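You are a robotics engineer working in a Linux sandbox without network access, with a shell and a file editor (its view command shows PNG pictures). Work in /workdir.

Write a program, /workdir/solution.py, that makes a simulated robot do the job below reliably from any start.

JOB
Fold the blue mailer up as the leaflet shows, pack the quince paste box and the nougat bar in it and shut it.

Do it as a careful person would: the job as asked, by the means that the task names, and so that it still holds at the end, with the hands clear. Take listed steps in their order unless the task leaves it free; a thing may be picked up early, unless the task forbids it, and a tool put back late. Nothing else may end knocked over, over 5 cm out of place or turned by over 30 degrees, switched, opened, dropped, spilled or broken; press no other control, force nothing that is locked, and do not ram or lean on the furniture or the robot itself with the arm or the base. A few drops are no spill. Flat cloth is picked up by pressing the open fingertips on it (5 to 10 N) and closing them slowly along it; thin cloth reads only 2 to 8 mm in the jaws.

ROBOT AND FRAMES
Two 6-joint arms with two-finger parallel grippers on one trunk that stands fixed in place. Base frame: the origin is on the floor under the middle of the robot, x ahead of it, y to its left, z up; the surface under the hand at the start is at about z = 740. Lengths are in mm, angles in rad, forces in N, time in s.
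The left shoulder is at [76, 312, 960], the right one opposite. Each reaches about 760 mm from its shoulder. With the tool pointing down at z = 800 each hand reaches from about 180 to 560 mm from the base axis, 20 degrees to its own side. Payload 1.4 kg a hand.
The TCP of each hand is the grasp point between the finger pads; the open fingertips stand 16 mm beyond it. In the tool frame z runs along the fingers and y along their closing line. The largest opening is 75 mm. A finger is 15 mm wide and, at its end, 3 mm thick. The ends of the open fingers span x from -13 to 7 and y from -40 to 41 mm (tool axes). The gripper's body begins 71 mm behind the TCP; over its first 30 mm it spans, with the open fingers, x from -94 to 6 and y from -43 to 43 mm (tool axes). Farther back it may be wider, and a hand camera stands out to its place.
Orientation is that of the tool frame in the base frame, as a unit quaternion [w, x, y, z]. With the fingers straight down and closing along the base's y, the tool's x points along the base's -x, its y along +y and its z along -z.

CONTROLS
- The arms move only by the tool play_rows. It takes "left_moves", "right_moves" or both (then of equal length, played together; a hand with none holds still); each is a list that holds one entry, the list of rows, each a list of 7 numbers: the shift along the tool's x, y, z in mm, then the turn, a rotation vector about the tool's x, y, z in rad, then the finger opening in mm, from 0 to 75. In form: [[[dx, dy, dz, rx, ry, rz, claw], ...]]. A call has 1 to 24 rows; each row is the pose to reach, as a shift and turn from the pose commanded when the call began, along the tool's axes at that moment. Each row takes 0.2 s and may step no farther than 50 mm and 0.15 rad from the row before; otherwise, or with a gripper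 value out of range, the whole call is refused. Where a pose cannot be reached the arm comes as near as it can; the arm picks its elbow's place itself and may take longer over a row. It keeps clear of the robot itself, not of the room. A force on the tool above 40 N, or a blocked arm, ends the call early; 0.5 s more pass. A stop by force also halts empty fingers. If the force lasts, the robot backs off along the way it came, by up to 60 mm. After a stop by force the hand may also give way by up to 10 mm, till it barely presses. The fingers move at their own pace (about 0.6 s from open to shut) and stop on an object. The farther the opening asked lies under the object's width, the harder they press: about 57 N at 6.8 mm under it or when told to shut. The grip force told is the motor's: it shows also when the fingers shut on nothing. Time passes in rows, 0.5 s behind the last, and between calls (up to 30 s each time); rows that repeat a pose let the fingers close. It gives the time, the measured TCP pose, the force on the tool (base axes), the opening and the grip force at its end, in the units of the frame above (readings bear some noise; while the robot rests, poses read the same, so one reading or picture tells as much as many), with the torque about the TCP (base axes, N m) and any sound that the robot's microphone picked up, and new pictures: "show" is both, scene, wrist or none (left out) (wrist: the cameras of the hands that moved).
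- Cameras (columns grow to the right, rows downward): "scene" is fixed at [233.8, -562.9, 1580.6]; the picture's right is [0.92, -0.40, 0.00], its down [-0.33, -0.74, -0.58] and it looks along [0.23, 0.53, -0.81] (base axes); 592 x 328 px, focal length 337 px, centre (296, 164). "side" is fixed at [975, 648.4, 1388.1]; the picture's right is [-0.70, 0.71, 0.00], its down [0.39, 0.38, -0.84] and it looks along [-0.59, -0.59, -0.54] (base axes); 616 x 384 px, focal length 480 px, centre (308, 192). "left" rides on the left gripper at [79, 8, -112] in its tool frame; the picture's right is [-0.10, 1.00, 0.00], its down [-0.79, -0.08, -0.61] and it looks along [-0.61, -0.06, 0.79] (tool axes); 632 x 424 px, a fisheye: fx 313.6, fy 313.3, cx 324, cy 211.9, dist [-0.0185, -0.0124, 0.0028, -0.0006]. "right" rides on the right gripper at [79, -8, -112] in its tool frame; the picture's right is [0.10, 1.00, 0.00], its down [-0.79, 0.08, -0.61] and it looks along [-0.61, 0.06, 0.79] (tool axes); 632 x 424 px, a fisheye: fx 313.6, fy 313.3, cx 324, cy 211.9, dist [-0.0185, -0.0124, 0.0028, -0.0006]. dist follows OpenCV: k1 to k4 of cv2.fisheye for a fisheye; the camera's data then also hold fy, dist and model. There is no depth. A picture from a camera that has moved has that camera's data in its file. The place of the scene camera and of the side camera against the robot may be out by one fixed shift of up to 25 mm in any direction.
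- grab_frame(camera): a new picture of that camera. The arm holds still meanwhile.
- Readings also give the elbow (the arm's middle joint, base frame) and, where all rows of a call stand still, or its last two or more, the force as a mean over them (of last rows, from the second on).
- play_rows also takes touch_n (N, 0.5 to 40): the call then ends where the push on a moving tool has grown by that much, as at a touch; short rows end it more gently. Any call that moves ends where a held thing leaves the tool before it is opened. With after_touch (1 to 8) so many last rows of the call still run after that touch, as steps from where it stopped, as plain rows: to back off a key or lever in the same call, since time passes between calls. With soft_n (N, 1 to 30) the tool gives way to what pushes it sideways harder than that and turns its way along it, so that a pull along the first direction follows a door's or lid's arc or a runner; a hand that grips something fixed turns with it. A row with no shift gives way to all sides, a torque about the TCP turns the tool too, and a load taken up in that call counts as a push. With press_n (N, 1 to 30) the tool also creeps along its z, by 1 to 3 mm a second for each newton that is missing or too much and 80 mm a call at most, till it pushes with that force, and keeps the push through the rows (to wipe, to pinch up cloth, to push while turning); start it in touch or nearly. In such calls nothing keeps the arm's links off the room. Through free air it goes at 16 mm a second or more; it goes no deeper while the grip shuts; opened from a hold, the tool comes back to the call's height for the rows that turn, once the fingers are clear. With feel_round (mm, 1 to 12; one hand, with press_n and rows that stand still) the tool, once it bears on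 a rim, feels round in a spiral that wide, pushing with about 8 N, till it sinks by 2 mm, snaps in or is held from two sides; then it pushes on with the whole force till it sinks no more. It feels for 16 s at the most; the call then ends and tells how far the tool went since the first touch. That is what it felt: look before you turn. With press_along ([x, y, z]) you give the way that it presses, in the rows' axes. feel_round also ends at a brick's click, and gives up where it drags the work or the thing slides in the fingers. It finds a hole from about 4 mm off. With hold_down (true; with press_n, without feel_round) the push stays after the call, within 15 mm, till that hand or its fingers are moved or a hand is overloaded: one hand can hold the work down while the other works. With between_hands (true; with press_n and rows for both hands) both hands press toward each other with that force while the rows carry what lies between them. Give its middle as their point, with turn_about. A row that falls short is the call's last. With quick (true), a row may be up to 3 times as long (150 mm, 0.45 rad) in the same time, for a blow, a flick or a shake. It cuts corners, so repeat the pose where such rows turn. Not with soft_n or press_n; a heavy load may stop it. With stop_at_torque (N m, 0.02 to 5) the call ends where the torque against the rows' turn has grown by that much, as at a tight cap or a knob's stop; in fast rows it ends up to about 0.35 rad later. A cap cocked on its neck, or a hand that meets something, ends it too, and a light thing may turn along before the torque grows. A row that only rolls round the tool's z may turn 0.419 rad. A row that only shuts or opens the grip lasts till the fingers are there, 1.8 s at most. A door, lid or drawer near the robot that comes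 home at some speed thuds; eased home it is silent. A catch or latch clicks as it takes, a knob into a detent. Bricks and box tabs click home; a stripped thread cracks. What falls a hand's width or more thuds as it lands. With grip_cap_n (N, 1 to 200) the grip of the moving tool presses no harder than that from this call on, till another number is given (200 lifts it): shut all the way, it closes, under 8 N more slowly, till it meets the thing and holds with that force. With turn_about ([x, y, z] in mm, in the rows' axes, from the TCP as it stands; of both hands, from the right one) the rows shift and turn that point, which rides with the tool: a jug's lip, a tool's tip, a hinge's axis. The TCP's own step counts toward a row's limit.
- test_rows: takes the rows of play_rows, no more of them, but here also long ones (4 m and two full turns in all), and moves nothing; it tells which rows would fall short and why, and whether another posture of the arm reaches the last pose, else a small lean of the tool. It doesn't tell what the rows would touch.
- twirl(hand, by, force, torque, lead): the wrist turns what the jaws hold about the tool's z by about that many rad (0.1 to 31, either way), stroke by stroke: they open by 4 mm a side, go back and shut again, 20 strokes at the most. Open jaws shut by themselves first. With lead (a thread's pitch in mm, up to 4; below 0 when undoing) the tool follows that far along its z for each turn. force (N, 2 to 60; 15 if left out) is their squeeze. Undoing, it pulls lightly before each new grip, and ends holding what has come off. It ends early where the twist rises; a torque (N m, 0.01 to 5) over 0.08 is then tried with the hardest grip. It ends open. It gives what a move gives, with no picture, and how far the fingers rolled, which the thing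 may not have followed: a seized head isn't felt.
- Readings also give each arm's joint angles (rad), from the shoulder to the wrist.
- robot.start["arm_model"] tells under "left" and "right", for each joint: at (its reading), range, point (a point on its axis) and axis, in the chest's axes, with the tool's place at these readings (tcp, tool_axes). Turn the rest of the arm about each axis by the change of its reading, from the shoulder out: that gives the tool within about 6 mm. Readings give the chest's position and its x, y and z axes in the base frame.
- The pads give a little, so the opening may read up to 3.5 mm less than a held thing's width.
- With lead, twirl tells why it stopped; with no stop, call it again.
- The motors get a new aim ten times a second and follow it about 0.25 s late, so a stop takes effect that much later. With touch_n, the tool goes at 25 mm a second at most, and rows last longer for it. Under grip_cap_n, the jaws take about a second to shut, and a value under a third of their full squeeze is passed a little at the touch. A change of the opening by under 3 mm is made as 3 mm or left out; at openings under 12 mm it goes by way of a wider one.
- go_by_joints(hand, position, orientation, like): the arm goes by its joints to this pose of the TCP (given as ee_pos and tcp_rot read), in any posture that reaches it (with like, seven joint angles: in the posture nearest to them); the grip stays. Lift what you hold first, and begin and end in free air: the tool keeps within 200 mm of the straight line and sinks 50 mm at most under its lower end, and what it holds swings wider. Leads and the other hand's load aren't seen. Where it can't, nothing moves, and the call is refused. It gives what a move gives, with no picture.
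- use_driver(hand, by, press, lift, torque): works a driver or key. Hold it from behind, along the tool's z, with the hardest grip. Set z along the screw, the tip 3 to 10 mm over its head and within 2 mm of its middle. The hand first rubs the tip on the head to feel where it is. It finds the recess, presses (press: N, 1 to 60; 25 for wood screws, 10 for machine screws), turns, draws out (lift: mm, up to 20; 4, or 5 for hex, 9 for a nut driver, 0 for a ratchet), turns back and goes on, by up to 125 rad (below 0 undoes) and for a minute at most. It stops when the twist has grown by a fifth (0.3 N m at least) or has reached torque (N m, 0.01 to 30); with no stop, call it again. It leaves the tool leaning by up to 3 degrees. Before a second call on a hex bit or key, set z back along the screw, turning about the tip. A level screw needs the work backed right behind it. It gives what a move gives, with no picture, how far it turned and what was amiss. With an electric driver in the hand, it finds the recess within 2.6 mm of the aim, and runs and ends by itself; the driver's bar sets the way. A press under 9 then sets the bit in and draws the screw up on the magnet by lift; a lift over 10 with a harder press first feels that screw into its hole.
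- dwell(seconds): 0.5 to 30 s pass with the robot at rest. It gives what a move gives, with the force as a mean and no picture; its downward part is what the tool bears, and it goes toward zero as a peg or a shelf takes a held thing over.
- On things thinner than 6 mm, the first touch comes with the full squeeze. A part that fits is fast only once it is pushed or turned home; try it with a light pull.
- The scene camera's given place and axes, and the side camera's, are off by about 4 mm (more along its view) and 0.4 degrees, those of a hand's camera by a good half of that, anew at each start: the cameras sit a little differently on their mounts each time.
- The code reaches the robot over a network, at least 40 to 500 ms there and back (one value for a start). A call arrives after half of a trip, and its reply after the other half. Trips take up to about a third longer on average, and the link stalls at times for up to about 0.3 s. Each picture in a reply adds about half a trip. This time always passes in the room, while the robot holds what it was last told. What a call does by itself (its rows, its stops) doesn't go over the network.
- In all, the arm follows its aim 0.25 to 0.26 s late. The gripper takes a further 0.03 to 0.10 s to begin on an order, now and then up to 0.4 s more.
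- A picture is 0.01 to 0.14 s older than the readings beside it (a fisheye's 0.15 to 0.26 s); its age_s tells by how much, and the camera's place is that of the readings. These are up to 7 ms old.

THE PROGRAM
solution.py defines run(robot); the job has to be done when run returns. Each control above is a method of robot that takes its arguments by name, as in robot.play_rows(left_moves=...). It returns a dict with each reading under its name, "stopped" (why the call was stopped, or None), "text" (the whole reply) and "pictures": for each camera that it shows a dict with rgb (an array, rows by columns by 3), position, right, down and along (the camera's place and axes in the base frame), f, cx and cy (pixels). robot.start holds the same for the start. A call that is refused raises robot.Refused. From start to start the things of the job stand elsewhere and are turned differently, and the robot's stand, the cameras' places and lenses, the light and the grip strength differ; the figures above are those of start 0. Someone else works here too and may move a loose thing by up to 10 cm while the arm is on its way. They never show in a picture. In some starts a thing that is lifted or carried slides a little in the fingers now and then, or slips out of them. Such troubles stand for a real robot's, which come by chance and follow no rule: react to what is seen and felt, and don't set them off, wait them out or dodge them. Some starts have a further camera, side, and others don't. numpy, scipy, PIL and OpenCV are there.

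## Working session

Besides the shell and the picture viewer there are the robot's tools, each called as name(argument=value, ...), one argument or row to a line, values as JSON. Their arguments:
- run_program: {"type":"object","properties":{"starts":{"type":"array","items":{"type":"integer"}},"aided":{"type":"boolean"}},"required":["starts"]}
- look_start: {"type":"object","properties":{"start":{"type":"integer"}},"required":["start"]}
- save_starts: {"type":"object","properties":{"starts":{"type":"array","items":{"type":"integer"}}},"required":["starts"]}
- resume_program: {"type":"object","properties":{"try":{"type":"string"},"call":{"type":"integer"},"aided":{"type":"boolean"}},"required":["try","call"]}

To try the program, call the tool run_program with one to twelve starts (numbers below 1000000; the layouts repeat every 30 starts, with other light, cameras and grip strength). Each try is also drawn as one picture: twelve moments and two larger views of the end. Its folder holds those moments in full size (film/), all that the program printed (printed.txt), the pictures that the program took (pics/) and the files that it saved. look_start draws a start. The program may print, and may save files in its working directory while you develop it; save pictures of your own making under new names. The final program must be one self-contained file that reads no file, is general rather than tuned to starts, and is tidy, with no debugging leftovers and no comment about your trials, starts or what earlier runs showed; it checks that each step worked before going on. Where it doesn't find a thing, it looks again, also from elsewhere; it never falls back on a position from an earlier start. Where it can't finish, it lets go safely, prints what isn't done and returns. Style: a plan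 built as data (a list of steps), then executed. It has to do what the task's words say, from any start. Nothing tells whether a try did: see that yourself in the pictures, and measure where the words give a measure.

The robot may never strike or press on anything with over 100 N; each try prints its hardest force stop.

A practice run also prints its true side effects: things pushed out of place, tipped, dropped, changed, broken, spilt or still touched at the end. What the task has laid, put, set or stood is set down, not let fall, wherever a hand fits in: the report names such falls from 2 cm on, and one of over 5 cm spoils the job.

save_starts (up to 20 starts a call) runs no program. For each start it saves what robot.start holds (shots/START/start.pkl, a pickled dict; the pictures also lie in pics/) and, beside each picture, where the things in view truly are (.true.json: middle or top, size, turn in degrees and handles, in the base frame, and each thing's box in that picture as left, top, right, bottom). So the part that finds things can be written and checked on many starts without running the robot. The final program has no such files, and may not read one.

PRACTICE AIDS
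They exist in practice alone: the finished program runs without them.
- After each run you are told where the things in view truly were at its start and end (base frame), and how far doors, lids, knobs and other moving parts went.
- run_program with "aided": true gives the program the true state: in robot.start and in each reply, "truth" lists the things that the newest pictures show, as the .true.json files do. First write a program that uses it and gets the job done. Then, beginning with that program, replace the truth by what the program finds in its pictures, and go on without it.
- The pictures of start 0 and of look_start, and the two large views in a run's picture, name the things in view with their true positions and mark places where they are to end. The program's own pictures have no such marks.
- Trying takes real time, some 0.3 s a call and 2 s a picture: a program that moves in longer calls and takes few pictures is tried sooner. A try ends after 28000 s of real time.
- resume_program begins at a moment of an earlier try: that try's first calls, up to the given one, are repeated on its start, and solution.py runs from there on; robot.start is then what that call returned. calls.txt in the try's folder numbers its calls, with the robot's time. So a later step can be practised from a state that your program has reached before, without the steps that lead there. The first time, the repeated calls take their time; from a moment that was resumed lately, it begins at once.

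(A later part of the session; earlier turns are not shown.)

```bash
cd /workdir; cat src/b_vision.py src/d_job.py
```

```text
# ---------------------------------------------------------------- seeing

def ramp(value, zero, one):
    return np.clip((value - zero) / (one - zero), 0, 1)


def camera_pose(picture):
    axes = np.array([picture['right'], picture['down'], picture['along']]).T
    return pose(Rotation.from_matrix(axes).as_matrix(), picture['position'])


class View:
    """A picture with its lens, the pose T of its camera, and maps of what is card and what is background."""

    def __init__(self, picture, T):
        self.T, self.nearest = T, 0
        self.f = np.array([picture['f'], picture.get('fy', picture['f'])], float)
        self.c = np.array([picture['cx'], picture['cy']], float) - 0.5
        self.dist = picture['dist'] if picture.get('model') == 'fisheye' else None
        self.rgb = np.asarray(picture['rgb'], np.float32)
        tint = self.rgb[..., 2] - self.rgb[..., 0]
        blue = ramp(tint / (self.rgb.sum(-1) + 30), 0.08, 0.2)
        self.layers = np.dstack([tint, blue, (1 - blue) * ramp(self.rgb[..., 0] - tint, 80, 120)])

    def radius(self, angle):
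        if self.dist is None:
            return np.tan(np.minimum(angle, 1.5))
        angle = np.minimum(angle, 1.6)
        return angle * np.polyval([*self.dist[::-1], 1], angle ** 2)

    def project(self, points, T=None):
        p = apply(inv(self.T if T is None else T), points)
        r = np.maximum(np.linalg.norm(p[..., :2], axis=-1, keepdims=True), 1e-9)
        return p[..., :2] / r * self.radius(np.arctan2(r, p[..., 2:])) * self.f + self.c

    def rays(self, pixels):
        d = (pixels - self.c) / self.f
        r = np.maximum(np.linalg.norm(d, axis=-1, keepdims=True), 1e-9)
        angles = np.linspace(0, 1.5, 400)
        angle = np.interp(r, self.radius(angles), angles)
        return np.concatenate([d / r * np.sin(angle), np.cos(angle)], -1) @ self.T[:3, :3].T


def sample(image, pixels):
    if not pixels.size:
        return np.zeros(pixels.shape[:-1] + image.shape[2:], np.float32)
    return cv2.remap(image, pixels.astype(np.float32), None, cv2.INTER_LINEAR)


def grid(xs, ys, z):
    return np.stack(np.broadcast_arrays(xs[:, None], ys[None, :], z), -1)


class Blank:
    """The flat blank as a map of panel numbers, and points along the panels' rims and on their faces."""
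    HALF = 320

    def __init__(self):
        self.map = np.full((4 * self.HALF, 4 * self.HALF), -1, np.int32)
        rim = []
        for number, (*_, outline) in enumerate(PANELS.values()):
            corners = np.array(outline, float)
            cv2.fillPoly(self.map, [np.round(2 * (corners + self.HALF)).astype(np.int32)], number)
            for a, b in zip(corners, np.roll(corners, -1, 0)):
                length = np.linalg.norm(b - a)
                way, count = (b - a) / length, int(length // 6)
                rim += [(number, *(a + (b - a) * (i + 0.5) / count), CARD / 2, way[1], -way[0], 0) for i in range(count)]
        rim = np.array(rim)
        self.panel, self.point, self.normal = rim[:, 0].astype(int), rim[:, 1:4], rim[:, 4:]
        self.cut = self.panel_at(self.point + self.normal) < 0
        faces = grid(np.arange(-225.0, 230, 15), np.arange(-115.0, 295, 15), CARD).reshape(-1, 3)
        self.faces = faces[self.panel_at(faces) >= 0]

    def panel_at(self, points):
        cell = np.clip(np.round(2 * (points[..., :2] + self.HALF)), 0, len(self.map) - 1).astype(int)
        return self.map[cell[..., 1], cell[..., 0]]

    def depth(self, frames, eye, rays, level=CARD / 2):
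        """How far each ray from the eye goes before it meets card, at a level within its thickness."""
        starts = np.einsum('pji,pj->pi', frames[:, :3, :3], eye - frames[:, :3, 3])[:, None]
        ways = rays @ frames[:, :3, :3]
        lengths = (level - starts[..., 2]) / (ways[..., 2] + 1e-12)
        met = self.panel_at(starts + ways * lengths[..., None]) == np.arange(len(frames))[:, None]
        return np.where(met & (lengths > 0), lengths, np.inf).min(0)


BLANK = Blank()


def placed(frames, panels, points):
    return np.einsum('nij,nj->ni', frames[panels, :3, :3], points) + frames[panels, :3, 3]


@dataclass
class Edges:
    """Rim points found in a view: their panels, places on the flat blank, pixels and normals in the picture."""
    panel: np.ndarray
    point: np.ndarray
    pixel: np.ndarray
    normal: np.ndarray
    offset: np.ndarray
    missing: np.ndarray

    def errors(self, view, frames, T):
        return ((view.project(placed(frames, self.panel, self.point), T) - self.pixel) * self.normal).sum(1)


def expected_edges(view, frames):
    """The rim points that a view should show: as outline against the background, or as brown strip against card."""
    eye, axes = view.T[:3, 3], frames[BLANK.panel, :3, :3]
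    middle = placed(frames, BLANK.panel, BLANK.point)
    outward, face = np.einsum('nij,nj->ni', axes, BLANK.normal), axes[:, :, 2]
    pixel = view.project(middle)
    normal = (view.project(middle + np.cross(face, outward)) - pixel)[:, ::-1] * [1, -1]
    normal *= np.sign((normal * (view.project(middle + outward) - pixel)).sum(1, keepdims=True))
    normal /= np.linalg.norm(normal, axis=1, keepdims=True) + 1e-9
    rise = ((view.project(middle + face * CARD / 2) - pixel) * normal).sum(1)
    brown = BLANK.cut & (((eye - middle) * outward).sum(1) > 0)
    point = BLANK.point + np.outer(np.sign(rise) * ~brown, [0, 0, CARD / 2])
    pixel = pixel + normal * (abs(rise) * ~brown)[:, None]
    flank = np.minimum(abs(rise) * brown, 5) + 2
    inside, outside = (np.isfinite(BLANK.depth(frames, eye, view.rays(pixel + way * normal * (flank + 1)[:, None])))
                       for way in (-1, 1))
    sight = placed(frames, BLANK.panel, point) + 0.4 * outward - eye
    distance = np.linalg.norm(sight, axis=1)
    shown = np.minimum(*(BLANK.depth(frames, eye, sight / distance[:, None], z) for z in (0, CARD))) > distance - 2
    shown &= distance > view.nearest
    shown &= inside & (~outside | (flank > 2.6)) & ((pixel > 4) & (pixel < np.array(view.rgb.shape[1::-1]) - 5)).all(1)
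    return BLANK.panel[shown], point[shown], pixel[shown], normal[shown], flank[shown], outside[shown]


def find_edges(view, frames, reach):
    """Look for each expected rim point within so many pixels across its edge."""
    panel, point, pixel, normal, flank, strip = expected_edges(view, frames)
    offsets = np.arange(-reach, reach + 0.1, 0.5 if reach < 8 else 1)

    def across(shifts):
        return sample(view.layers, pixel[:, None] + shifts[..., None] * normal[:, None])

    inner, middle, outer = (across(offsets + way * flank[:, None]) for way in (-1, 0, 1))
    sides = np.minimum(inner[..., 0], outer[..., 0])
    strength = inner[..., 1] * np.where(strip[:, None], outer[..., 1] * (sides - middle[..., 0]) / (abs(sides) + 15),
                                        outer[..., 2] * (inner[..., 0] - outer[..., 0]) / (abs(inner[..., 0]) + 15))
    best = np.argmax(np.minimum(strength, 1) * (1 - 0.4 * abs(offsets) / reach), 1)
    found = strength[np.arange(len(best)), best] > 0.45
    window = np.outer(2 * flank, np.linspace(-1, 1, 17))
    tint = across(offsets[best, None] + window)[..., 0]
    high, low = tint[:, :9].max(1, keepdims=True), tint.min(1, keepdims=True) - 1e-3
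    dip = ramp(tint, 0.75 * high + 0.25 * low, 0.25 * high + 0.75 * low)
    offset = offsets[best] + np.where(strip, (dip * window).sum(1) / (dip.sum(1) + 1e-6), (8.5 - dip.sum(1)) * flank / 4)
    plain = np.minimum(np.minimum(inner, outer), middle)[:, len(offsets) // 2, 1:].max(1) > 0.5
    return Edges(panel[found], point[found], (pixel + offset[:, None] * normal)[found], normal[found], offset[found],
                 panel[plain & ~found])


def agreement(views, mailer, reach):
    """A score for how well the views bear out a state of the mailer."""
    frames = mailer.frames()
    found = [find_edges(view, frames, reach) for view in views]
    return sum((1 / (1 + (e.offset / reach) ** 2)).sum() - 0.7 * len(e.missing) for e in found)


def solve(errors, x, spreads, noise, outlier):
    """One robust Gauss-Newton step from x, for unknowns with normal priors. Gives them and their covariance."""
    start = errors(x)
    slopes = np.array([errors(x + step) - start for step in np.diag(spreads) * 1e-3]).T * 1e3
    x = x / spreads
    start = start - slopes @ x
    for width in outlier * np.array([4, 2, 1, 1, 1]):
        weighted = slopes.T / (1 + ((start + slopes @ x) / width) ** 2) / noise ** 2
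        covariance = np.linalg.inv(weighted @ slopes + np.eye(len(x)))
        x = -covariance @ weighted @ start
    return x * spreads, covariance * np.outer(spreads, spreads)


def fit_camera(view, mailer, reaches):
    """Move a view's camera till the mailer's edges fit. Gives the covariance of its twist and the edges."""
    frames, given, x = mailer.frames(), view.T, np.zeros(6)
    for reach in reaches:
        edges = find_edges(view, frames, reach)
        x, covariance = solve(lambda x: edges.errors(view, frames, given @ untwist(x)), x,
                              np.repeat([20, 0.07], 3), max(1.2, reach / 3), max(0.6, reach / 6))
        view.T = given @ untwist(x)
    return covariance, edges


def fit_mailer(views, mailer, creases, reaches):
    """Adjust the mailer's place and the named creases till its edges fit."""
    count = 3 + len(creases)
    spreads = np.r_[20, 20, 10, np.full(len(creases), 5), np.full(3 * len(views), 0.002)]

    def changed(x):
        folds = {name: mailer.folds[name] + change for name, change in zip(creases, x[3:])}
        return Mailer(on_table(*(spot(mailer.M) + x[:3])), {**mailer.folds, **folds})

    def errors(x):
        frames = changed(x).frames()
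        return np.concatenate([e.errors(view, frames, view.T @ pose(turn(wobble)))
                               for view, e, wobble in zip(views, found, x[count:].reshape(-1, 3))])

    best = np.zeros(len(spreads))
    for reach in reaches:
        found = [find_edges(view, changed(best).frames(), reach) for view in views]
        best = solve(errors, best, spreads, max(1.6, reach / 2), max(0.8, reach / 4))[0]
    return changed(best)


def scan_crease(views, mailer, name, low, high):
    """Try the angles of one crease, and keep the one that fits best."""
    now = mailer.folds[name]
    angles = [now, *np.arange(low, high + 1, 2.5 if name in ('back', 'lid') else 5)]
    best = max(angles, key=lambda a: agreement(views, mailer.folded({name: a}), 3) - 0.02 * abs(a - now))
    return mailer.folded({name: best})


def search_mailer(views, folds, near, span, swing):
    """The place, within span and swing of a spot, where most of the mailer falls on blue."""
    cell, rim = 5, 62
    points = placed(Mailer(np.eye(4), folds).frames(), BLANK.panel_at(BLANK.faces), BLANK.faces)
    levels = np.round((points[:, 2] - CARD) / 10).astype(int)
    size = 2 * int(span / cell) + 1
    steps = cell * np.arange(-(size // 2) - rim, size // 2 + rim + 1.0)
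    maps = {level: sum(sample(0.3 * view.layers[..., 1] - view.layers[..., 2],
                              view.project(grid(near[0] + steps, near[1] + steps, TABLE + CARD + 10.0 * level)))
                       for view in views) for level in set(levels)}
    places = []
    for yaw in near[2] + np.arange(-swing, swing + 1, 2):
        cells = np.round((points @ rz(yaw).T)[:, :2] / cell).astype(int) + rim
        score = sum(maps[level][i:i + size, j:j + size] for (i, j), level in zip(cells, levels))
        i, j = np.unravel_index(score.argmax(), score.shape)
        places.append((score[i, j], near[0] + steps[i + rim], near[1] + steps[j + rim], yaw))
    return Mailer(on_table(*max(places)[1:]), dict(folds))


def colours(view):
    """Maps of what in a view has the table's colour, is orange, or is pale."""
    red, green, blue = np.moveaxis(cv2.GaussianBlur(view.rgb, (0, 0), 0.8) + 10, -1, 0)
    warmth, paleness, lit = np.log(red / green), np.log(blue / green), ramp(red, 75, 95)
    yellow = (lit > 0.5) & (warmth > -0.05) & (warmth < 0.33) & (paleness < -0.45)
    usual = np.median([warmth[yellow], paleness[yellow]], axis=1) if yellow.any() else (0.15, -0.8)
    orange = lit * ramp(warmth - usual[0], 0.14, 0.28)
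    pale = lit * (1 - orange) * ramp(paleness / usual[1], 0.7, 0.5)
    return np.dstack([lit - orange - pale, orange, pale])


def search_item(view, item, near, span, cell, floor=TABLE):
    """The best match for an item within span of a spot: its score (1 at best) and its pose."""
    length, width, height = item.size
    steps = np.arange(-span - 90.0, span + 91, cell)
    cells = grid(near[0] + steps, near[1] + steps, floor + height)
    table, orange, pale, blue = np.moveaxis(sample(np.dstack([colours(view), view.layers[..., 1]]), view.project(cells)), -1, 0)
    eye = view.T[:3, 3] - (near[0], near[1], floor)
    side_face = eye * height / eye[2] * (span < 200)
    offsets = cell * np.arange(-(90 // cell), 90 // cell + 1)
    matches = []
    for yaw in np.arange(0, 180, cell * 1.5):
        beyond = [(abs((grid(offsets, offsets, 0) - share * side_face) @ rz(yaw))[..., :2] - (length / 2, width / 2)).max(2)
                  for share in (0, 0.5, 1)]
        core, beyond = ramp(beyond[0], -6, -10), np.min(beyond, 0)
        within = ramp(beyond, cell / 2, -cell / 2)
        score = sum(cv2.filter2D(layer, -1, part / part.sum()) / 3 for part, layer in (
            (core, pale - table - blue),
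            (within - core, (orange if item.orange else pale - orange) - table - blue),
            (ramp(beyond, 16, 12) - within, table + blue - orange - pale)))
        score = np.where(np.outer(abs(steps) <= span, abs(steps) <= span), score, -1)
        i, j = np.unravel_index(score.argmax(), score.shape)
        matches.append((score[i, j], *cells[i, j, :2], yaw))
    return max(matches)[0], on_table(*max(matches)[1:])


# ---------------------------------------------------------------- what the robot knows

@dataclass(frozen=True)
class Item:
    name: str
    size: tuple
    orange: bool


QUINCE = Item('quince paste box', (100, 55, 19), True)
NOUGAT = Item('nougat bar', (120, 40, 17), False)
AHEAD = on_table(0, 0, -90)
HOME = {hand: Side(hand, AHEAD).upright((260, 350, 260), 155, 32) for hand in HANDS}
LOOKOUTS = (((300, 300, 230), 90, 0), ((230, 390, 300), 90, 25))
FARTHER_LOOKOUTS = (((430, 330, 250), 60, 15), ((120, 330, 220), 120, 0))
ARM_SPREADS = np.r_[np.radians([2] * 6), [8] * 3, np.radians([1] * 3), [2] * 3, np.radians([0.25] * 3)]
ARM_SCATTER = np.diag(np.r_[[0.4] * 3, np.radians([0.08] * 3)] ** 2)


class Job:
    """The robot with its picture of the mailer and the items."""

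    def __init__(self, robot):
        self.rig = Rig(robot)
        self.arms = self.rig.arms
        self.mailer = None
        self.unsure, self.locked = {}, set()
        self.items, self.packed = {}, []
        self.sightings, self.sighted_at = [], []
        self.holds, self.loads = dict.fromkeys(HANDS), {}
        self.attempt = 0

    def side(self, hand):
        return Side(hand, self.mailer.M)

    def go_home(self, *hands):
        for hand in hands:
            self.arms[hand].bias, self.arms[hand].contact = np.zeros(6), TIP
        away = [hand for hand in hands if max(gap(self.arms[hand].goal, HOME[hand])) > 1]
        if away:
            self.rig.move_all({hand: self.arms[hand].route(HOME[hand]) + [Way(opening=0)] for hand in away}, FULL_GRIP)
        for hand in hands:
            if hand in away or self.arms[hand].adrift:
                self.rig.resync(hand)

    def fits(self, views, mailer):
        found = [find_edges(view, mailer.frames(), 3) for view in views]
        seen, missing = sum(len(e.panel) for e in found), sum(len(e.missing) for e in found)
        return seen >= 50 and missing <= 0.3 * seen

    def sight_blank(self, hand):
        """Add what a hand's camera sees of the flat blank to the arms' calibration."""
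        view = self.rig.view(hand)
        apparent = search_mailer([view], self.mailer.folds, spot(self.mailer.M), 70, 10)
        tries = []
        for view.T in (view.T, self.mailer.M @ inv(apparent.M) @ view.T):
            covariance, edges = fit_camera(view, self.mailer, (25, 18, 12, 8, 5, 3, 2))
            tries.append((len(edges.panel) - len(edges.missing), view.T, covariance))
        _, view.T, covariance = max(tries, key=lambda result: result[0])
        if not self.fits([view], self.mailer):
            return False
        whitening = np.linalg.inv(np.linalg.cholesky(covariance + ARM_SCATTER))
        self.sightings.append((hand, self.arms[hand].q, len(self.sighted_at) - 1, inv(self.mailer.M) @ view.T, whitening))
        return self.fit_arms()[-1] < 8

    def fit_arms(self):
        """Fit the arms' errors and the blank's places to all sightings. Gives each sighting's misfit."""
        def errors(x):
            places = [on_table(*place) for place in self.sighted_at + x[36:].reshape(-1, 3)]
            error = dict(zip(HANDS, x[:36].reshape(2, -1)))
            return np.concatenate([whitening @ twist(inv(places[place] @ seen) @ self.arms[hand].camera(q, error[hand]))
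                                   for hand, q, place, seen, whitening in self.sightings])

        spreads = np.r_[ARM_SPREADS, ARM_SPREADS, [50, 50, 20] * len(self.sighted_at)]
        x = np.zeros(len(spreads))
        for outlier in (100, 10, 3):
            x = solve(errors, x, spreads, 1, outlier)[0]
        misfits = np.linalg.norm(errors(x).reshape(-1, 6), axis=1)
        for arm, error in zip(self.arms.values(), x[:36].reshape(2, -1)):
            arm.goal, arm.error = true_pose(arm.hand, arm.joints_for(arm.goal), error), error
        self.sighted_at = list(self.sighted_at + x[36:].reshape(-1, 3))
        self.mailer = Mailer(on_table(*self.sighted_at[-1]), self.mailer.folds)
        return misfits

    def look(self):
        """Bring the mailer's place and folds up to date, trying unsure creases over their ranges. Tells how far it moved."""
        hands = [hand for hand in HANDS if hand not in self.loads]
        views = [self.rig.view(hand) for hand in hands]
        for hand, view in zip(hands, views):
            view.nearest = 210 if self.holds[hand] else 0
        loose = ('back', 'lid') if self.mailer.folds['back'] else ()
        creases = [name for name in PANELS if name in self.unsure or (name in loose and name not in self.locked)]

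        def refined(mailer):
            for reaches in ((14, 10, 7, 5), (5, 4, 3, 2)):
                for name, (low, high) in self.unsure.items():
                    mailer = scan_crease(views, mailer, name, low, high)
                mailer = fit_mailer(views, mailer, creases, reaches)
            return mailer

        states = [refined(self.mailer)]
        for span, swing in ((30, 12), (150, 60)):
            for folds in (self.mailer.folds, states[0].folds):
                states.append(refined(search_mailer(views, folds, spot(self.mailer.M), span, swing)))
            best = max(states, key=lambda mailer: agreement(views, mailer, 2) + 5 * (mailer is states[0]))
            if self.fits(views, best):
                moved = gap(self.mailer.M, best.M)
                self.mailer, self.unsure = best, {}
                return moved[0] + 2 * moved[1]
        raise Trouble('the mailer is not seen as it should be')

    def survey(self, lookouts=LOOKOUTS):
        """Pictures of the table from each hand's home and lookouts."""
        self.go_home(*HANDS)
        views = [self.rig.view(hand) for hand in HANDS]
        for hand in HANDS:
            for lookout in lookouts:
                self.rig.travel(hand, Side(hand, AHEAD).upright(*lookout))
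                views.append(self.rig.view(hand))
            self.go_home(hand)
        return views

    def spot_item(self, item, views, near=(480, 0), span=650):
        rough = [(view, search_item(view, item, near, span, 5)[1]) for view in views]
        score, P = max((search_item(view, item, spot(P), 16, 2) for view, P in rough), key=lambda match: match[0])
        self.items.pop(item, None)
        if score > 0.5:
            self.items[item] = P
        return item in self.items

    def find_item(self, item, views=None):
        """Give an item's pose, after a search if it is not known."""
        if not (item in self.items or self.spot_item(item, views or self.survey())
                or self.spot_item(item, self.survey(FARTHER_LOOKOUTS)) or self.spot_item(item, [self.rig.view('scene')])):
            raise Trouble(f'the {item.name} is not found')
        return self.items[item]
```

```bash
cd /workdir; cat src/e_prepare.py src/f_walls.py
```

```text
# ---------------------------------------------------------------- getting ready

PITCHES = range(-25, 41, 5)


def viewpoints(hand, M, count, seed):
    """Tool poses, as unlike as may be, from which a hand's camera sees the flat blank."""
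    random, centre, poses = np.random.default_rng(seed), apply(M, (0, 50, 0)), []
    for _ in range(4000):
        x, y, z, *turns = random.uniform((-50, 280, 60, -180, 0, -180), (250, 540, 200, 180, 55, 180))
        T = Side(hand, AHEAD).slanted((x, y, z), *turns)
        sight = apply(inv(T), centre) - (79, 0, -112)
        distance = np.linalg.norm(sight)
        if distance < 450 and sight @ (-0.36, 0, 0.93) > cos(20) * distance and room(hand, T) > 12:
            poses.append(T)
    if len(poses) < count:
        raise Trouble('the blank is out of sight')
    joints = np.array([ik(hand, T)[0] for T in [HOME[hand]] + poses]) * (1.5, 1.5, 1.5, 1, 1, 0.6)
    chosen = [0]
    for _ in range(count):
        chosen.append(np.linalg.norm(joints[:, None] - joints[chosen], axis=2).min(1).argmax())
    return [poses[i - 1] for i in sorted(chosen[1:], key=lambda i: joints[i, 5])]


def calibrate(job, count):
    """Find the flat blank, and measure the arms' errors on it."""
    job.go_home(*HANDS)
    views = [job.rig.view(camera) for camera in ('scene', *HANDS)]
    job.mailer = search_mailer(views, dict.fromkeys(PANELS, 0.0), (430, 0, 0), 350, 180)
    sightings, places = len(job.sightings), len(job.sighted_at)
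    job.sighted_at.append(spot(job.mailer.M))
    for hand in HANDS:
        good = int(job.sight_blank(hand))
        for T in viewpoints(hand, job.mailer.M, count, sightings):
            job.rig.travel(hand, T)
            good += job.sight_blank(hand)
        job.go_home(hand)
        if good < 0.7 * (count + 1):
            del job.sightings[sightings:], job.sighted_at[places:]
            raise Trouble('the pictures of the blank do not agree')


def find_items(job):
    views = job.survey()
    for item in (QUINCE, NOUGAT):
        job.find_item(item, views)


def on_item(item, hand, P, heading, pitch, lean=0):
    """Fingers either side of the middle of an item that lies at P."""
    return Side(hand, P).upright((0, 0, 4 + 0.4 * item.size[1] * abs(sin(lean))), heading, pitch, lean)


def best_grasp(item, hand, P, pitches=PITCHES):
    """The best way to take an item that lies at P: its merit, and the hand's heading, pitch and lean."""
    def merit(way):
        T = on_item(item, hand, P, *way)
        return min(room(hand, T), room(hand, drawn_back(T, 50)), 10) - 0.1 * abs(way[1]) - 0.5 * abs(way[2]), way

    return max(map(merit, product((0, 180), pitches, (0, -7, 7, -13, 13))))


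def nearer_hand(P):
    return 'left' if P[1, 3] > 0 else 'right'


def draw_nearer(job, item):
    """Hook a fingertip behind an item that lies too far off, and pull it closer."""
    P = job.items.pop(item)
    hand = nearer_hand(P)
    x, y, _ = P[:3, 3] - foot(hand)
    side = Side(hand, on_table(*P[:2, 3], np.degrees(np.arctan2(-x, y))))
    skew = spot(P)[2] - spot(side.M)[2]
    behind = 35 + min(item.size[0] / (abs(sin(skew)) + 1e-6), item.size[1] / (abs(cos(skew)) + 1e-6)) / 2
    hook = max((side.slanted((0, behind, 8), -90, tilt, roll) for tilt in range(25, 56, 5) for roll in (-80, -40, 0, 40, 80)),
               key=lambda T: min(room(hand, T), room(hand, raised(T, 45)), 10) - T[2, 2])
    end = pose(None, side.vector(0, -120, 0)) @ hook
    job.rig.travel(hand, raised(end, 80), raised(hook, 45), opening=0)
    job.rig.move(hand, Way(hook, pace=8), end, Way(raised(end, 80), pace=20))
    job.go_home(hand)


def pick(job, item, hand, pitches=PITCHES):
    """Take an item off the table. Gives the hand's heading and pitch on it."""
    rig, arm = job.rig, job.arms[hand]

    def grasp(P):
        return on_item(item, hand, P, *best_grasp(item, hand, P, pitches)[1])

    for height in (100, 50, 50, 50):
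        before = job.items[item]
        rig.travel(hand, drawn_back(grasp(before), height), opening=OPEN)
        if not job.spot_item(item, [rig.view(hand)], spot(before), 130):
            raise Trouble(f'the {item.name} is no longer where it was')
        if height < 100 and max(gap(grasp(before), grasp(job.items[item]))) < 6:
            break
    P = job.items.pop(item)
    T, (heading, pitch, lean) = grasp(P), best_grasp(item, hand, P, pitches)[1]
    rig.move(hand, raised(T, 28), Way(opening=item.size[1] + 20 if lean else OPEN))
    rig.settle(hand)
    rig.move(hand, Way(T, pace=6), Way())
    rig.move(hand, Way(opening=0, rows=8), squeeze=8)
    if abs(arm.opening - item.size[1]) > 6:
        raise Trouble(f'the fingers missed the {item.name}')
    job.loads[hand] = [T]
    rig.move(hand, Way(raised(T, 12), pace=5))
    return heading, pitch


def carry_item(job, item, hand, *poses):
    job.rig.travel(hand, *poses)
    job.loads[hand] += poses
    if abs(job.arms[hand].opening - item.size[1]) > 6:
        del job.loads[hand]
        raise Trouble(f'the {item.name} slipped out of the fingers')


def put_down(job, hand, T, gap_aside=9):
    """Lower the hand's load to a pose, open a little, and rise."""
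    job.rig.move(hand, Way(raised(T, 12), pace=10), Way(raised(T, -1), pace=4), Way())
    del job.loads[hand]
    job.rig.move(hand, Way(opening=job.arms[hand].opening + gap_aside, rows=5), Way(raised(T, 85), pace=15))


def set_aside(job, item):
    """Move an item out of the mailer's way, to where its hand easily takes it again."""
    hand = nearer_hand(job.find_item(item))
    for _ in range(3):
        if best_grasp(item, hand, job.items[item])[0] > 0 or job.items[item][0, 3] < 400:
            break
        draw_nearer(job, item)
        job.find_item(item)
    held = on_item(item, hand, pose(), *pick(job, item, hand))
    blank = apply(job.mailer.M, BLANK.faces)

    def merit(P):
        clear = min([np.linalg.norm(blank - P[:3, 3], axis=1).min()] + [gap(P, other)[0] - 50 for other in job.items.values()])
        return (min(clear, 110) / 2 + min(room(hand, P @ held), 20)
                - np.linalg.norm(P[:2, 3] - (390, -SIGN[hand] * 440)) / 20 - gap(P @ held, job.arms[hand].goal)[1] / 100)

    place = max((on_table(x, -SIGN[hand] * y, yaw) for x in (350, 390, 450, 510) for y in (440, 500)
                 for yaw in range(0, 360, 30)), key=merit)
    T = place @ held
    carry_item(job, item, hand, raised(job.arms[hand].goal, 15), raised(T, 27))
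    put_down(job, hand, T, 14)
    if not job.spot_item(item, [job.rig.view(hand)], spot(place), 30):
        raise Trouble(f'the {item.name} is not where it was put')
    job.go_home(hand)


def lay_out(job, station):
    """Turn and slide the flat blank to its station under two fingertips."""
    rig, target = job.rig, on_table(*station)
    middle = pose(None, (0, 60, 0))
    for _ in range(10):
        job.look()
        now, end = spot(job.mailer.M @ middle), spot(target @ middle)
        swing = wrapped(end[2] - now[2])
        if abs(swing) < 4.5 and np.linalg.norm(end[:2] - now[:2]) < 14:
            return
        if abs(swing) > 65:
            end[0] = station[0]
        swing = np.clip(1.2 * swing + np.clip(swing, -1, 1), -75, 75)
        stages = [on_table(*(now[:2] + (end - now)[:2] * min(2 * share, 1)), now[2] + swing * share) @ inv(middle)
                  for share in np.linspace(0, 1, 13)]
        across = job.mailer.M[:3, :3].T @ rz(-swing / 2) @ (0, -115, 0)
        hover, stroke = {}, {}
        for hand in HANDS:
            side = Side(hand, AHEAD)
            points = np.array([apply(M, (0, 20, CARD) + SIGN[hand] * across) for M in stages])
            poses = [side.upright(side.tip_of(pose(None, p), (0, 0, 0)), 165, 32, 0, TIP_CORNER) for p in points]
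            pulls = [4.2 * way / np.linalg.norm(way) for way in np.diff(points, axis=0)]
            hover[hand] = job.arms[hand].route(raised(poses[0], 25))
            stroke[hand] = [Way(poses[0], pace=5), Way(push=down(8))]
            stroke[hand] += [Way(T, push=down(8) + pull, pace=100, rows=3) for T, pull in zip(poses[1:], pulls)]
        rig.move_all(hover)
        if job.look() < 20:
            rig.move_all(stroke)
            rig.move_all({hand: [Way(arm.T, push=FREE), Way(raised(arm.T, 40), pace=10)] for hand, arm in job.arms.items()})
            job.mailer.M = stages[-2]
        job.go_home(*HANDS)
    raise Trouble('the blank does not come to its station')


# ---------------------------------------------------------------- holding the mailer

def on_front(side, angle, x, pitch, reach=35):
    """Fingers either side of the front wall, with their tips at that reach from its crease."""
    return side.upright((x, -59 - reach * cos(angle), CARD / 2 + reach * sin(angle)), 180, pitch, angle - 90)


def on_side_wall(side, y, z, pitch=40):
    """Fingers either side of the double wall on the hand's own side."""
    return side.upright((94.8, y, z), 90, pitch, 0, (4, 0, 15.5))


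def check_pinch(job, hand, what, thickness=CARD):
    if not thickness - 2 < job.arms[hand].opening < thickness + 4:
        raise Trouble(f'the fingers do not have {what}')


def let_go(job, hand):
    """Ease a hand off whatever it touches, draw it back along its fingers, and take it home."""
    arm = job.arms[hand]
    if hand in job.loads:
        job.rig.travel(hand, *job.loads[hand][:0:-1])
        put_down(job, hand, job.loads[hand][0])
    if max(gap(arm.goal, HOME[hand])) > 25:
        job.rig.press(hand, FREE)
        opening = min(arm.opening + 24, OPEN) if arm.opening > arm.grip + 1 else None
        job.rig.move(hand, Way(opening=opening, rows=3), Way(drawn_back(arm.goal, 65), pace=12))
        job.rig.travel(hand, pose(None, Side(hand, AHEAD).vector(70, 0, 30)) @ arm.goal)
    job.go_home(hand)
    job.holds[hand] = None


def approach(job, hand, hover, opening):
    """Go to the pose that hover() gives, and again if the mailer has been moved meanwhile."""
    for _ in range(3):
        job.rig.travel(hand, hover(), opening=opening)
        if job.look() < 12:
            return
    raise Trouble('the mailer does not lie still')


def hold_front(job, hand, x=50, pitch=33):
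    if job.holds[hand] == ('front', x, pitch):
        return
    for each in HANDS:
        let_go(job, each)
    approach(job, hand, lambda: on_front(job.side(hand), 89, x + 30, pitch, 90), 34)
    T = on_front(job.side(hand), 89, x, pitch)
    job.rig.move(hand, drawn_back(T, 45), Way(T, pace=9), Way(), squeeze=FULL_GRIP)
    job.rig.settle(hand)
    job.rig.move(hand, Way(opening=0, rows=5), Way(push=down(3)))
    check_pinch(job, hand, 'the front wall')
    job.holds[hand] = ('front', x, pitch)


def hold_side_wall(job, hand):
    if job.holds[hand] == 'side':
        return
    for each in HANDS:
        let_go(job, each)
    approach(job, hand, lambda: drawn_back(on_side_wall(job.side(hand), -8, 25), 85), 40)
    job.rig.move(hand, Way(on_side_wall(job.side(hand), -8, 25), pace=12), Way(), Way(opening=0, rows=5), squeeze=FULL_GRIP)
    check_pinch(job, hand, 'the side wall', 10)
    job.holds[hand] = 'side'


def carry(job, hand, station):
    """Slide the held mailer to a station."""
    target = on_table(*station)
    if max(gap(job.mailer.M, target)) > 6:
        grip = inv(job.mailer.M) @ job.arms[hand].goal
        count = int(max(np.divide(gap(job.mailer.M, target), (8, 3)))) + 4
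        job.rig.move(hand, *(Way(between(job.mailer.M, target, sin(a) ** 2) @ grip, push=down(2))
                             for a in np.linspace(0, 90, count)), Way())
        job.mailer.M = target
        job.look()


def bring(job, hand, station):
    """Slide the mailer to a station and leave it there."""
    if max(gap(job.mailer.M, on_table(*station))) > 10:
        if not job.holds[hand]:
            hold_front(job, hand, 40, 15)
        carry(job, hand, station)
    for each in HANDS:
        let_go(job, each)
    job.look()


def tilt(job, hand, angle):
    """Tip the held mailer toward the hand, so that its far side comes off the table. Gives the way back down."""
    arm, pivot = job.arms[hand], job.mailer.M @ pose(None, (105 * SIGN[hand], 0, 0))
    level, held = arm.goal, inv(arm.T) @ job.mailer.M
    job.rig.move(hand, Way(push=FREE), Way(pivot @ pose(ry(SIGN[hand] * angle)) @ inv(pivot) @ level, pace=1.5), Way())
    job.mailer.M = on_table(*spot(arm.T @ held))
    return Way(level, pace=2)


# ---------------------------------------------------------------- front and back wall

FRONT_STATION = (381, -55, -135)
BACK_STATION = (372, 55, -122)

# The press on the base and the grip on the wall's edge, try by try.
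PRY_FORCES = ((27, 20), (30, 24), (22, 15))


def pry_front(job):
    """Start the front wall: one fingertip bears on the base, the other grips the wall's edge and rolls it up."""
    hand, rig, x = 'right', job.rig, -45
    flat = job.mailer.folds['front'] < 6
    if flat:
        lay_out(job, FRONT_STATION)

    def astride(z):
        return job.side(hand).upright((x, -88.3, z), 180, 28, -1.8, TIP_CORNER)

    approach(job, hand, lambda: drawn_back(astride(12), 45), OPEN)
    job.unsure = {'front': (0, 60)}
    rig.move(hand, astride(26), Way(astride(7), pace=4), Way(rows=2), squeeze=FULL_GRIP)
    rig.settle(hand)
    job.arms[hand].contact = (7, -18, 15.5)
    newtons, squeeze = PRY_FORCES[job.attempt % len(PRY_FORCES) if flat else -1]
    rig.move(hand, Way(astride(1.5), pace=2), Way(push=down(newtons), rows=4), Way())
    rig.move(hand, Way(opening=0, rows=7), squeeze=14)
    side, heel = job.side(hand), (7, -job.arms[hand].opening / 2, 15.5)
    pivot = side.tip_of(job.arms[hand].T, heel)
    for index, part in enumerate(np.split(np.linspace(2, 28 if flat else 56, 18), (3, 8, 13))):
        if job.arms[hand].opening > 50:
            rig.move(hand, *(side.upright(pivot, 180, 28, lean, heel) for lean in part), squeeze=squeeze if index else None)
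    rig.wait(4)
    rig.move(hand, Way(opening=OPEN, rows=3))
    let_go(job, hand)


def fold_front(job):
    """Pinch the front wall and bend it so far over that it springs back to upright."""
    hand, rig, x, pitch = 'right', job.rig, -45, 15
    angle = job.mailer.folds['front']
    start = max(angle, 55)

    def around(opening):
        edge = np.array([x, -59 - 62 * cos(angle), 62 * sin(angle)])
        tip = edge + min(24, (edge[2] - 6) / sin(start)) * np.array([0, cos(start), -sin(start)])
        return job.side(hand).upright(tip, 180, pitch, start - 90, (1, np.interp(angle, (30, 55), (opening / 2 - 6, 0)), 15.5))

    approach(job, hand, lambda: drawn_back(around(36), 60), 36)
    side = job.side(hand)
    job.unsure = {'front': (10, 110), 'left front ear': (-40, 10), 'right front ear': (-40, 10)}
    rig.move(hand, drawn_back(around(36), 35), Way(around(36), pace=6), Way(), squeeze=FULL_GRIP)
    rig.move(hand, Way(on_front(side, start, x, pitch, 39), opening=0, rows=4), Way(rows=3), Way(push=down(4)))
    check_pinch(job, hand, 'the front wall')
    for part in np.split(np.linspace(start, 152, 24), 4):
        rig.move(hand, *(on_front(side, a, x, pitch, 39) for a in part))
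    rig.wait(15)
    job.mailer.folds['front'] = 88
    rig.move(hand, *(on_front(side, a, x, pitch, 39) for a in np.linspace(152, 96, 13)))
    rig.move(hand, Way(opening=36, push=FREE, rows=3))
    let_go(job, hand)


def on_wing(M, back, opening=CARD):
    """The right hand's pose on the lid's wing as it takes the back wall to an angle; the wing bends to suit the wrist."""
    folds = {'back': back, 'lid': np.interp(back, (0, 12, 100, 135), (0, 6, 6, 0)),
             'right wing': np.interp(back, (4, 12, 25, 45, 70, 100, 125, 148), (35, 28, 20, 15, 8, -3, -18, -35))}
    wing = Side('right', M @ panel_poses(folds)['right wing'])
    return wing.upright((100, 192, 0), 90, -np.interp(back, (0, 10, 30, 70), (-5, 0, 8, 20)), 90, (1, -opening / 2, 15.5))


def take_wing(job, back):
    """Pinch the lid's right wing, while the left hand holds the mailer, and tips it if the wing lies on the table."""
    level = tilt(job, 'left', np.interp(job.mailer.folds['back'], (0, 9), (6, 0)))
    rig, M, side = job.rig, job.mailer.M, job.side('right')
    below = np.interp(back, (7, 25), (15, 28))

    def beside(x, z=0):
        return pose(None, side.vector(x, below * sin(back), z - below * cos(back))) @ on_wing(M, back, 50)

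    rig.travel('right', beside(100, 50), opening=50)
    rig.move('right', beside(62, 2), Way(beside(8), pace=7), Way())
    rig.move('right', Way(on_wing(M, back), opening=14, rows=3), Way(opening=0, rows=7), squeeze=14)
    rig.move('left', level)
    check_pinch(job, 'right', 'the wing')
    job.holds['right'] = 'wing'


def pin_base(job):
    """Move the left hand from the front wall onto the base, and press it down."""
    rig, side = job.rig, job.side('left')
    pin = side.upright((30, -3, CARD), 90, 33, 0, TIP_CORNER)
    rig.move('left', Way(opening=30, rows=3), Way(drawn_back(job.arms['left'].goal, 60), pace=12))
    job.holds['left'] = None
    rig.travel('left', raised(pin, 90), opening=0)
    rig.move('left', raised(pin, 18), Way(pin, pace=3), Way(push=down(5), rows=2), Way())
    for newtons in (16, 24):
        rig.press('left', down(newtons))


def crease_back(job):
    """Press the bent-over back wall down farther with the left fingertips."""
    job.look()
    rig, side = job.rig, job.side('left')

    def on(angle, newtons=0.0):
        point = apply(panel_poses({'back': angle})['back'], (45, 109, 0))
        return Way(side.upright(point, 170, 28, 0, TIP_CORNER), push=newtons * side.vector(0, -sin(angle), cos(angle)), pace=4)

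    rig.travel('left', raised(on(138).T, 50), opening=0)
    rig.move('left', raised(on(138).T, 15), on(138))
    rig.follow('left', [on(angle, 3) for angle in (145, 150, 151)], 0.5)
    rig.wait(15)
    let_go(job, 'left')


def fold_back(job):
    """Raise the back wall by the lid's wing, and bend it so far over that it springs back to upright."""
    rig = job.rig
    hold_front(job, 'left', 40, 15)
    carry(job, 'left', BACK_STATION)
    start = max(job.mailer.folds['back'], 7)
    job.unsure = unsure = {'back': (0, 110), 'right wing': (-30, 20), 'left back ear': (-40, 10), 'right back ear': (-40, 10)}
    take_wing(job, start)
    pin_base(job)
    M, side = job.mailer.M, job.side('right')
    for part in np.split(np.linspace(start + 3, 88, 21), 3):
        rig.move('right', *(Way(on_wing(M, a), push=side.vector(0, -sin(a), cos(a)) * 2) for a in part))
    rig.move('right', Way(push=side.vector(0, -2, -7), rows=3), squeeze=25)
    check_pinch(job, 'right', 'the wing')
    shift = pose(None, (55, 20, 0))
    rig.press('left', down(8))
    rig.move_all({hand: [Way(shift @ arm.goal, push=down(7) + (3.5, 1, 0), rows=14), Way(push=down(7), rows=2)]
                  for hand, arm in job.arms.items()})
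    job.mailer = Mailer(shift @ M, {**job.mailer.folds, 'back': 82, 'lid': 12})
    let_go(job, 'left')
    job.look()
    M, job.unsure = job.mailer.M, unsure
    job.mailer.M = end = M @ pose(None, (0, -15, 0))
    for part in np.split(np.linspace(92, 148, 16), 4):
        rig.move('right', *(Way(on_wing(between(M, end, ramp(a, 92, 115)), a),
                                push=side.vector(0, -2 * ramp(a, 120, 100), -7)) for a in part))
    job.mailer.folds.update({'back': 141, 'lid': 8, 'right wing': -30})
    job.unsure = {}
    try:
        crease_back(job)
    finally:
        job.unsure = unsure
        job.mailer.folds.update(back=88, lid=0)
    rig.move('right', *(Way(on_wing(end, a), push=down(4)) for a in np.linspace(144, 94, 14)))
    rig.move('right', Way(opening=50, push=FREE, rows=3), on_wing(end, 84))
    let_go(job, 'right')
```

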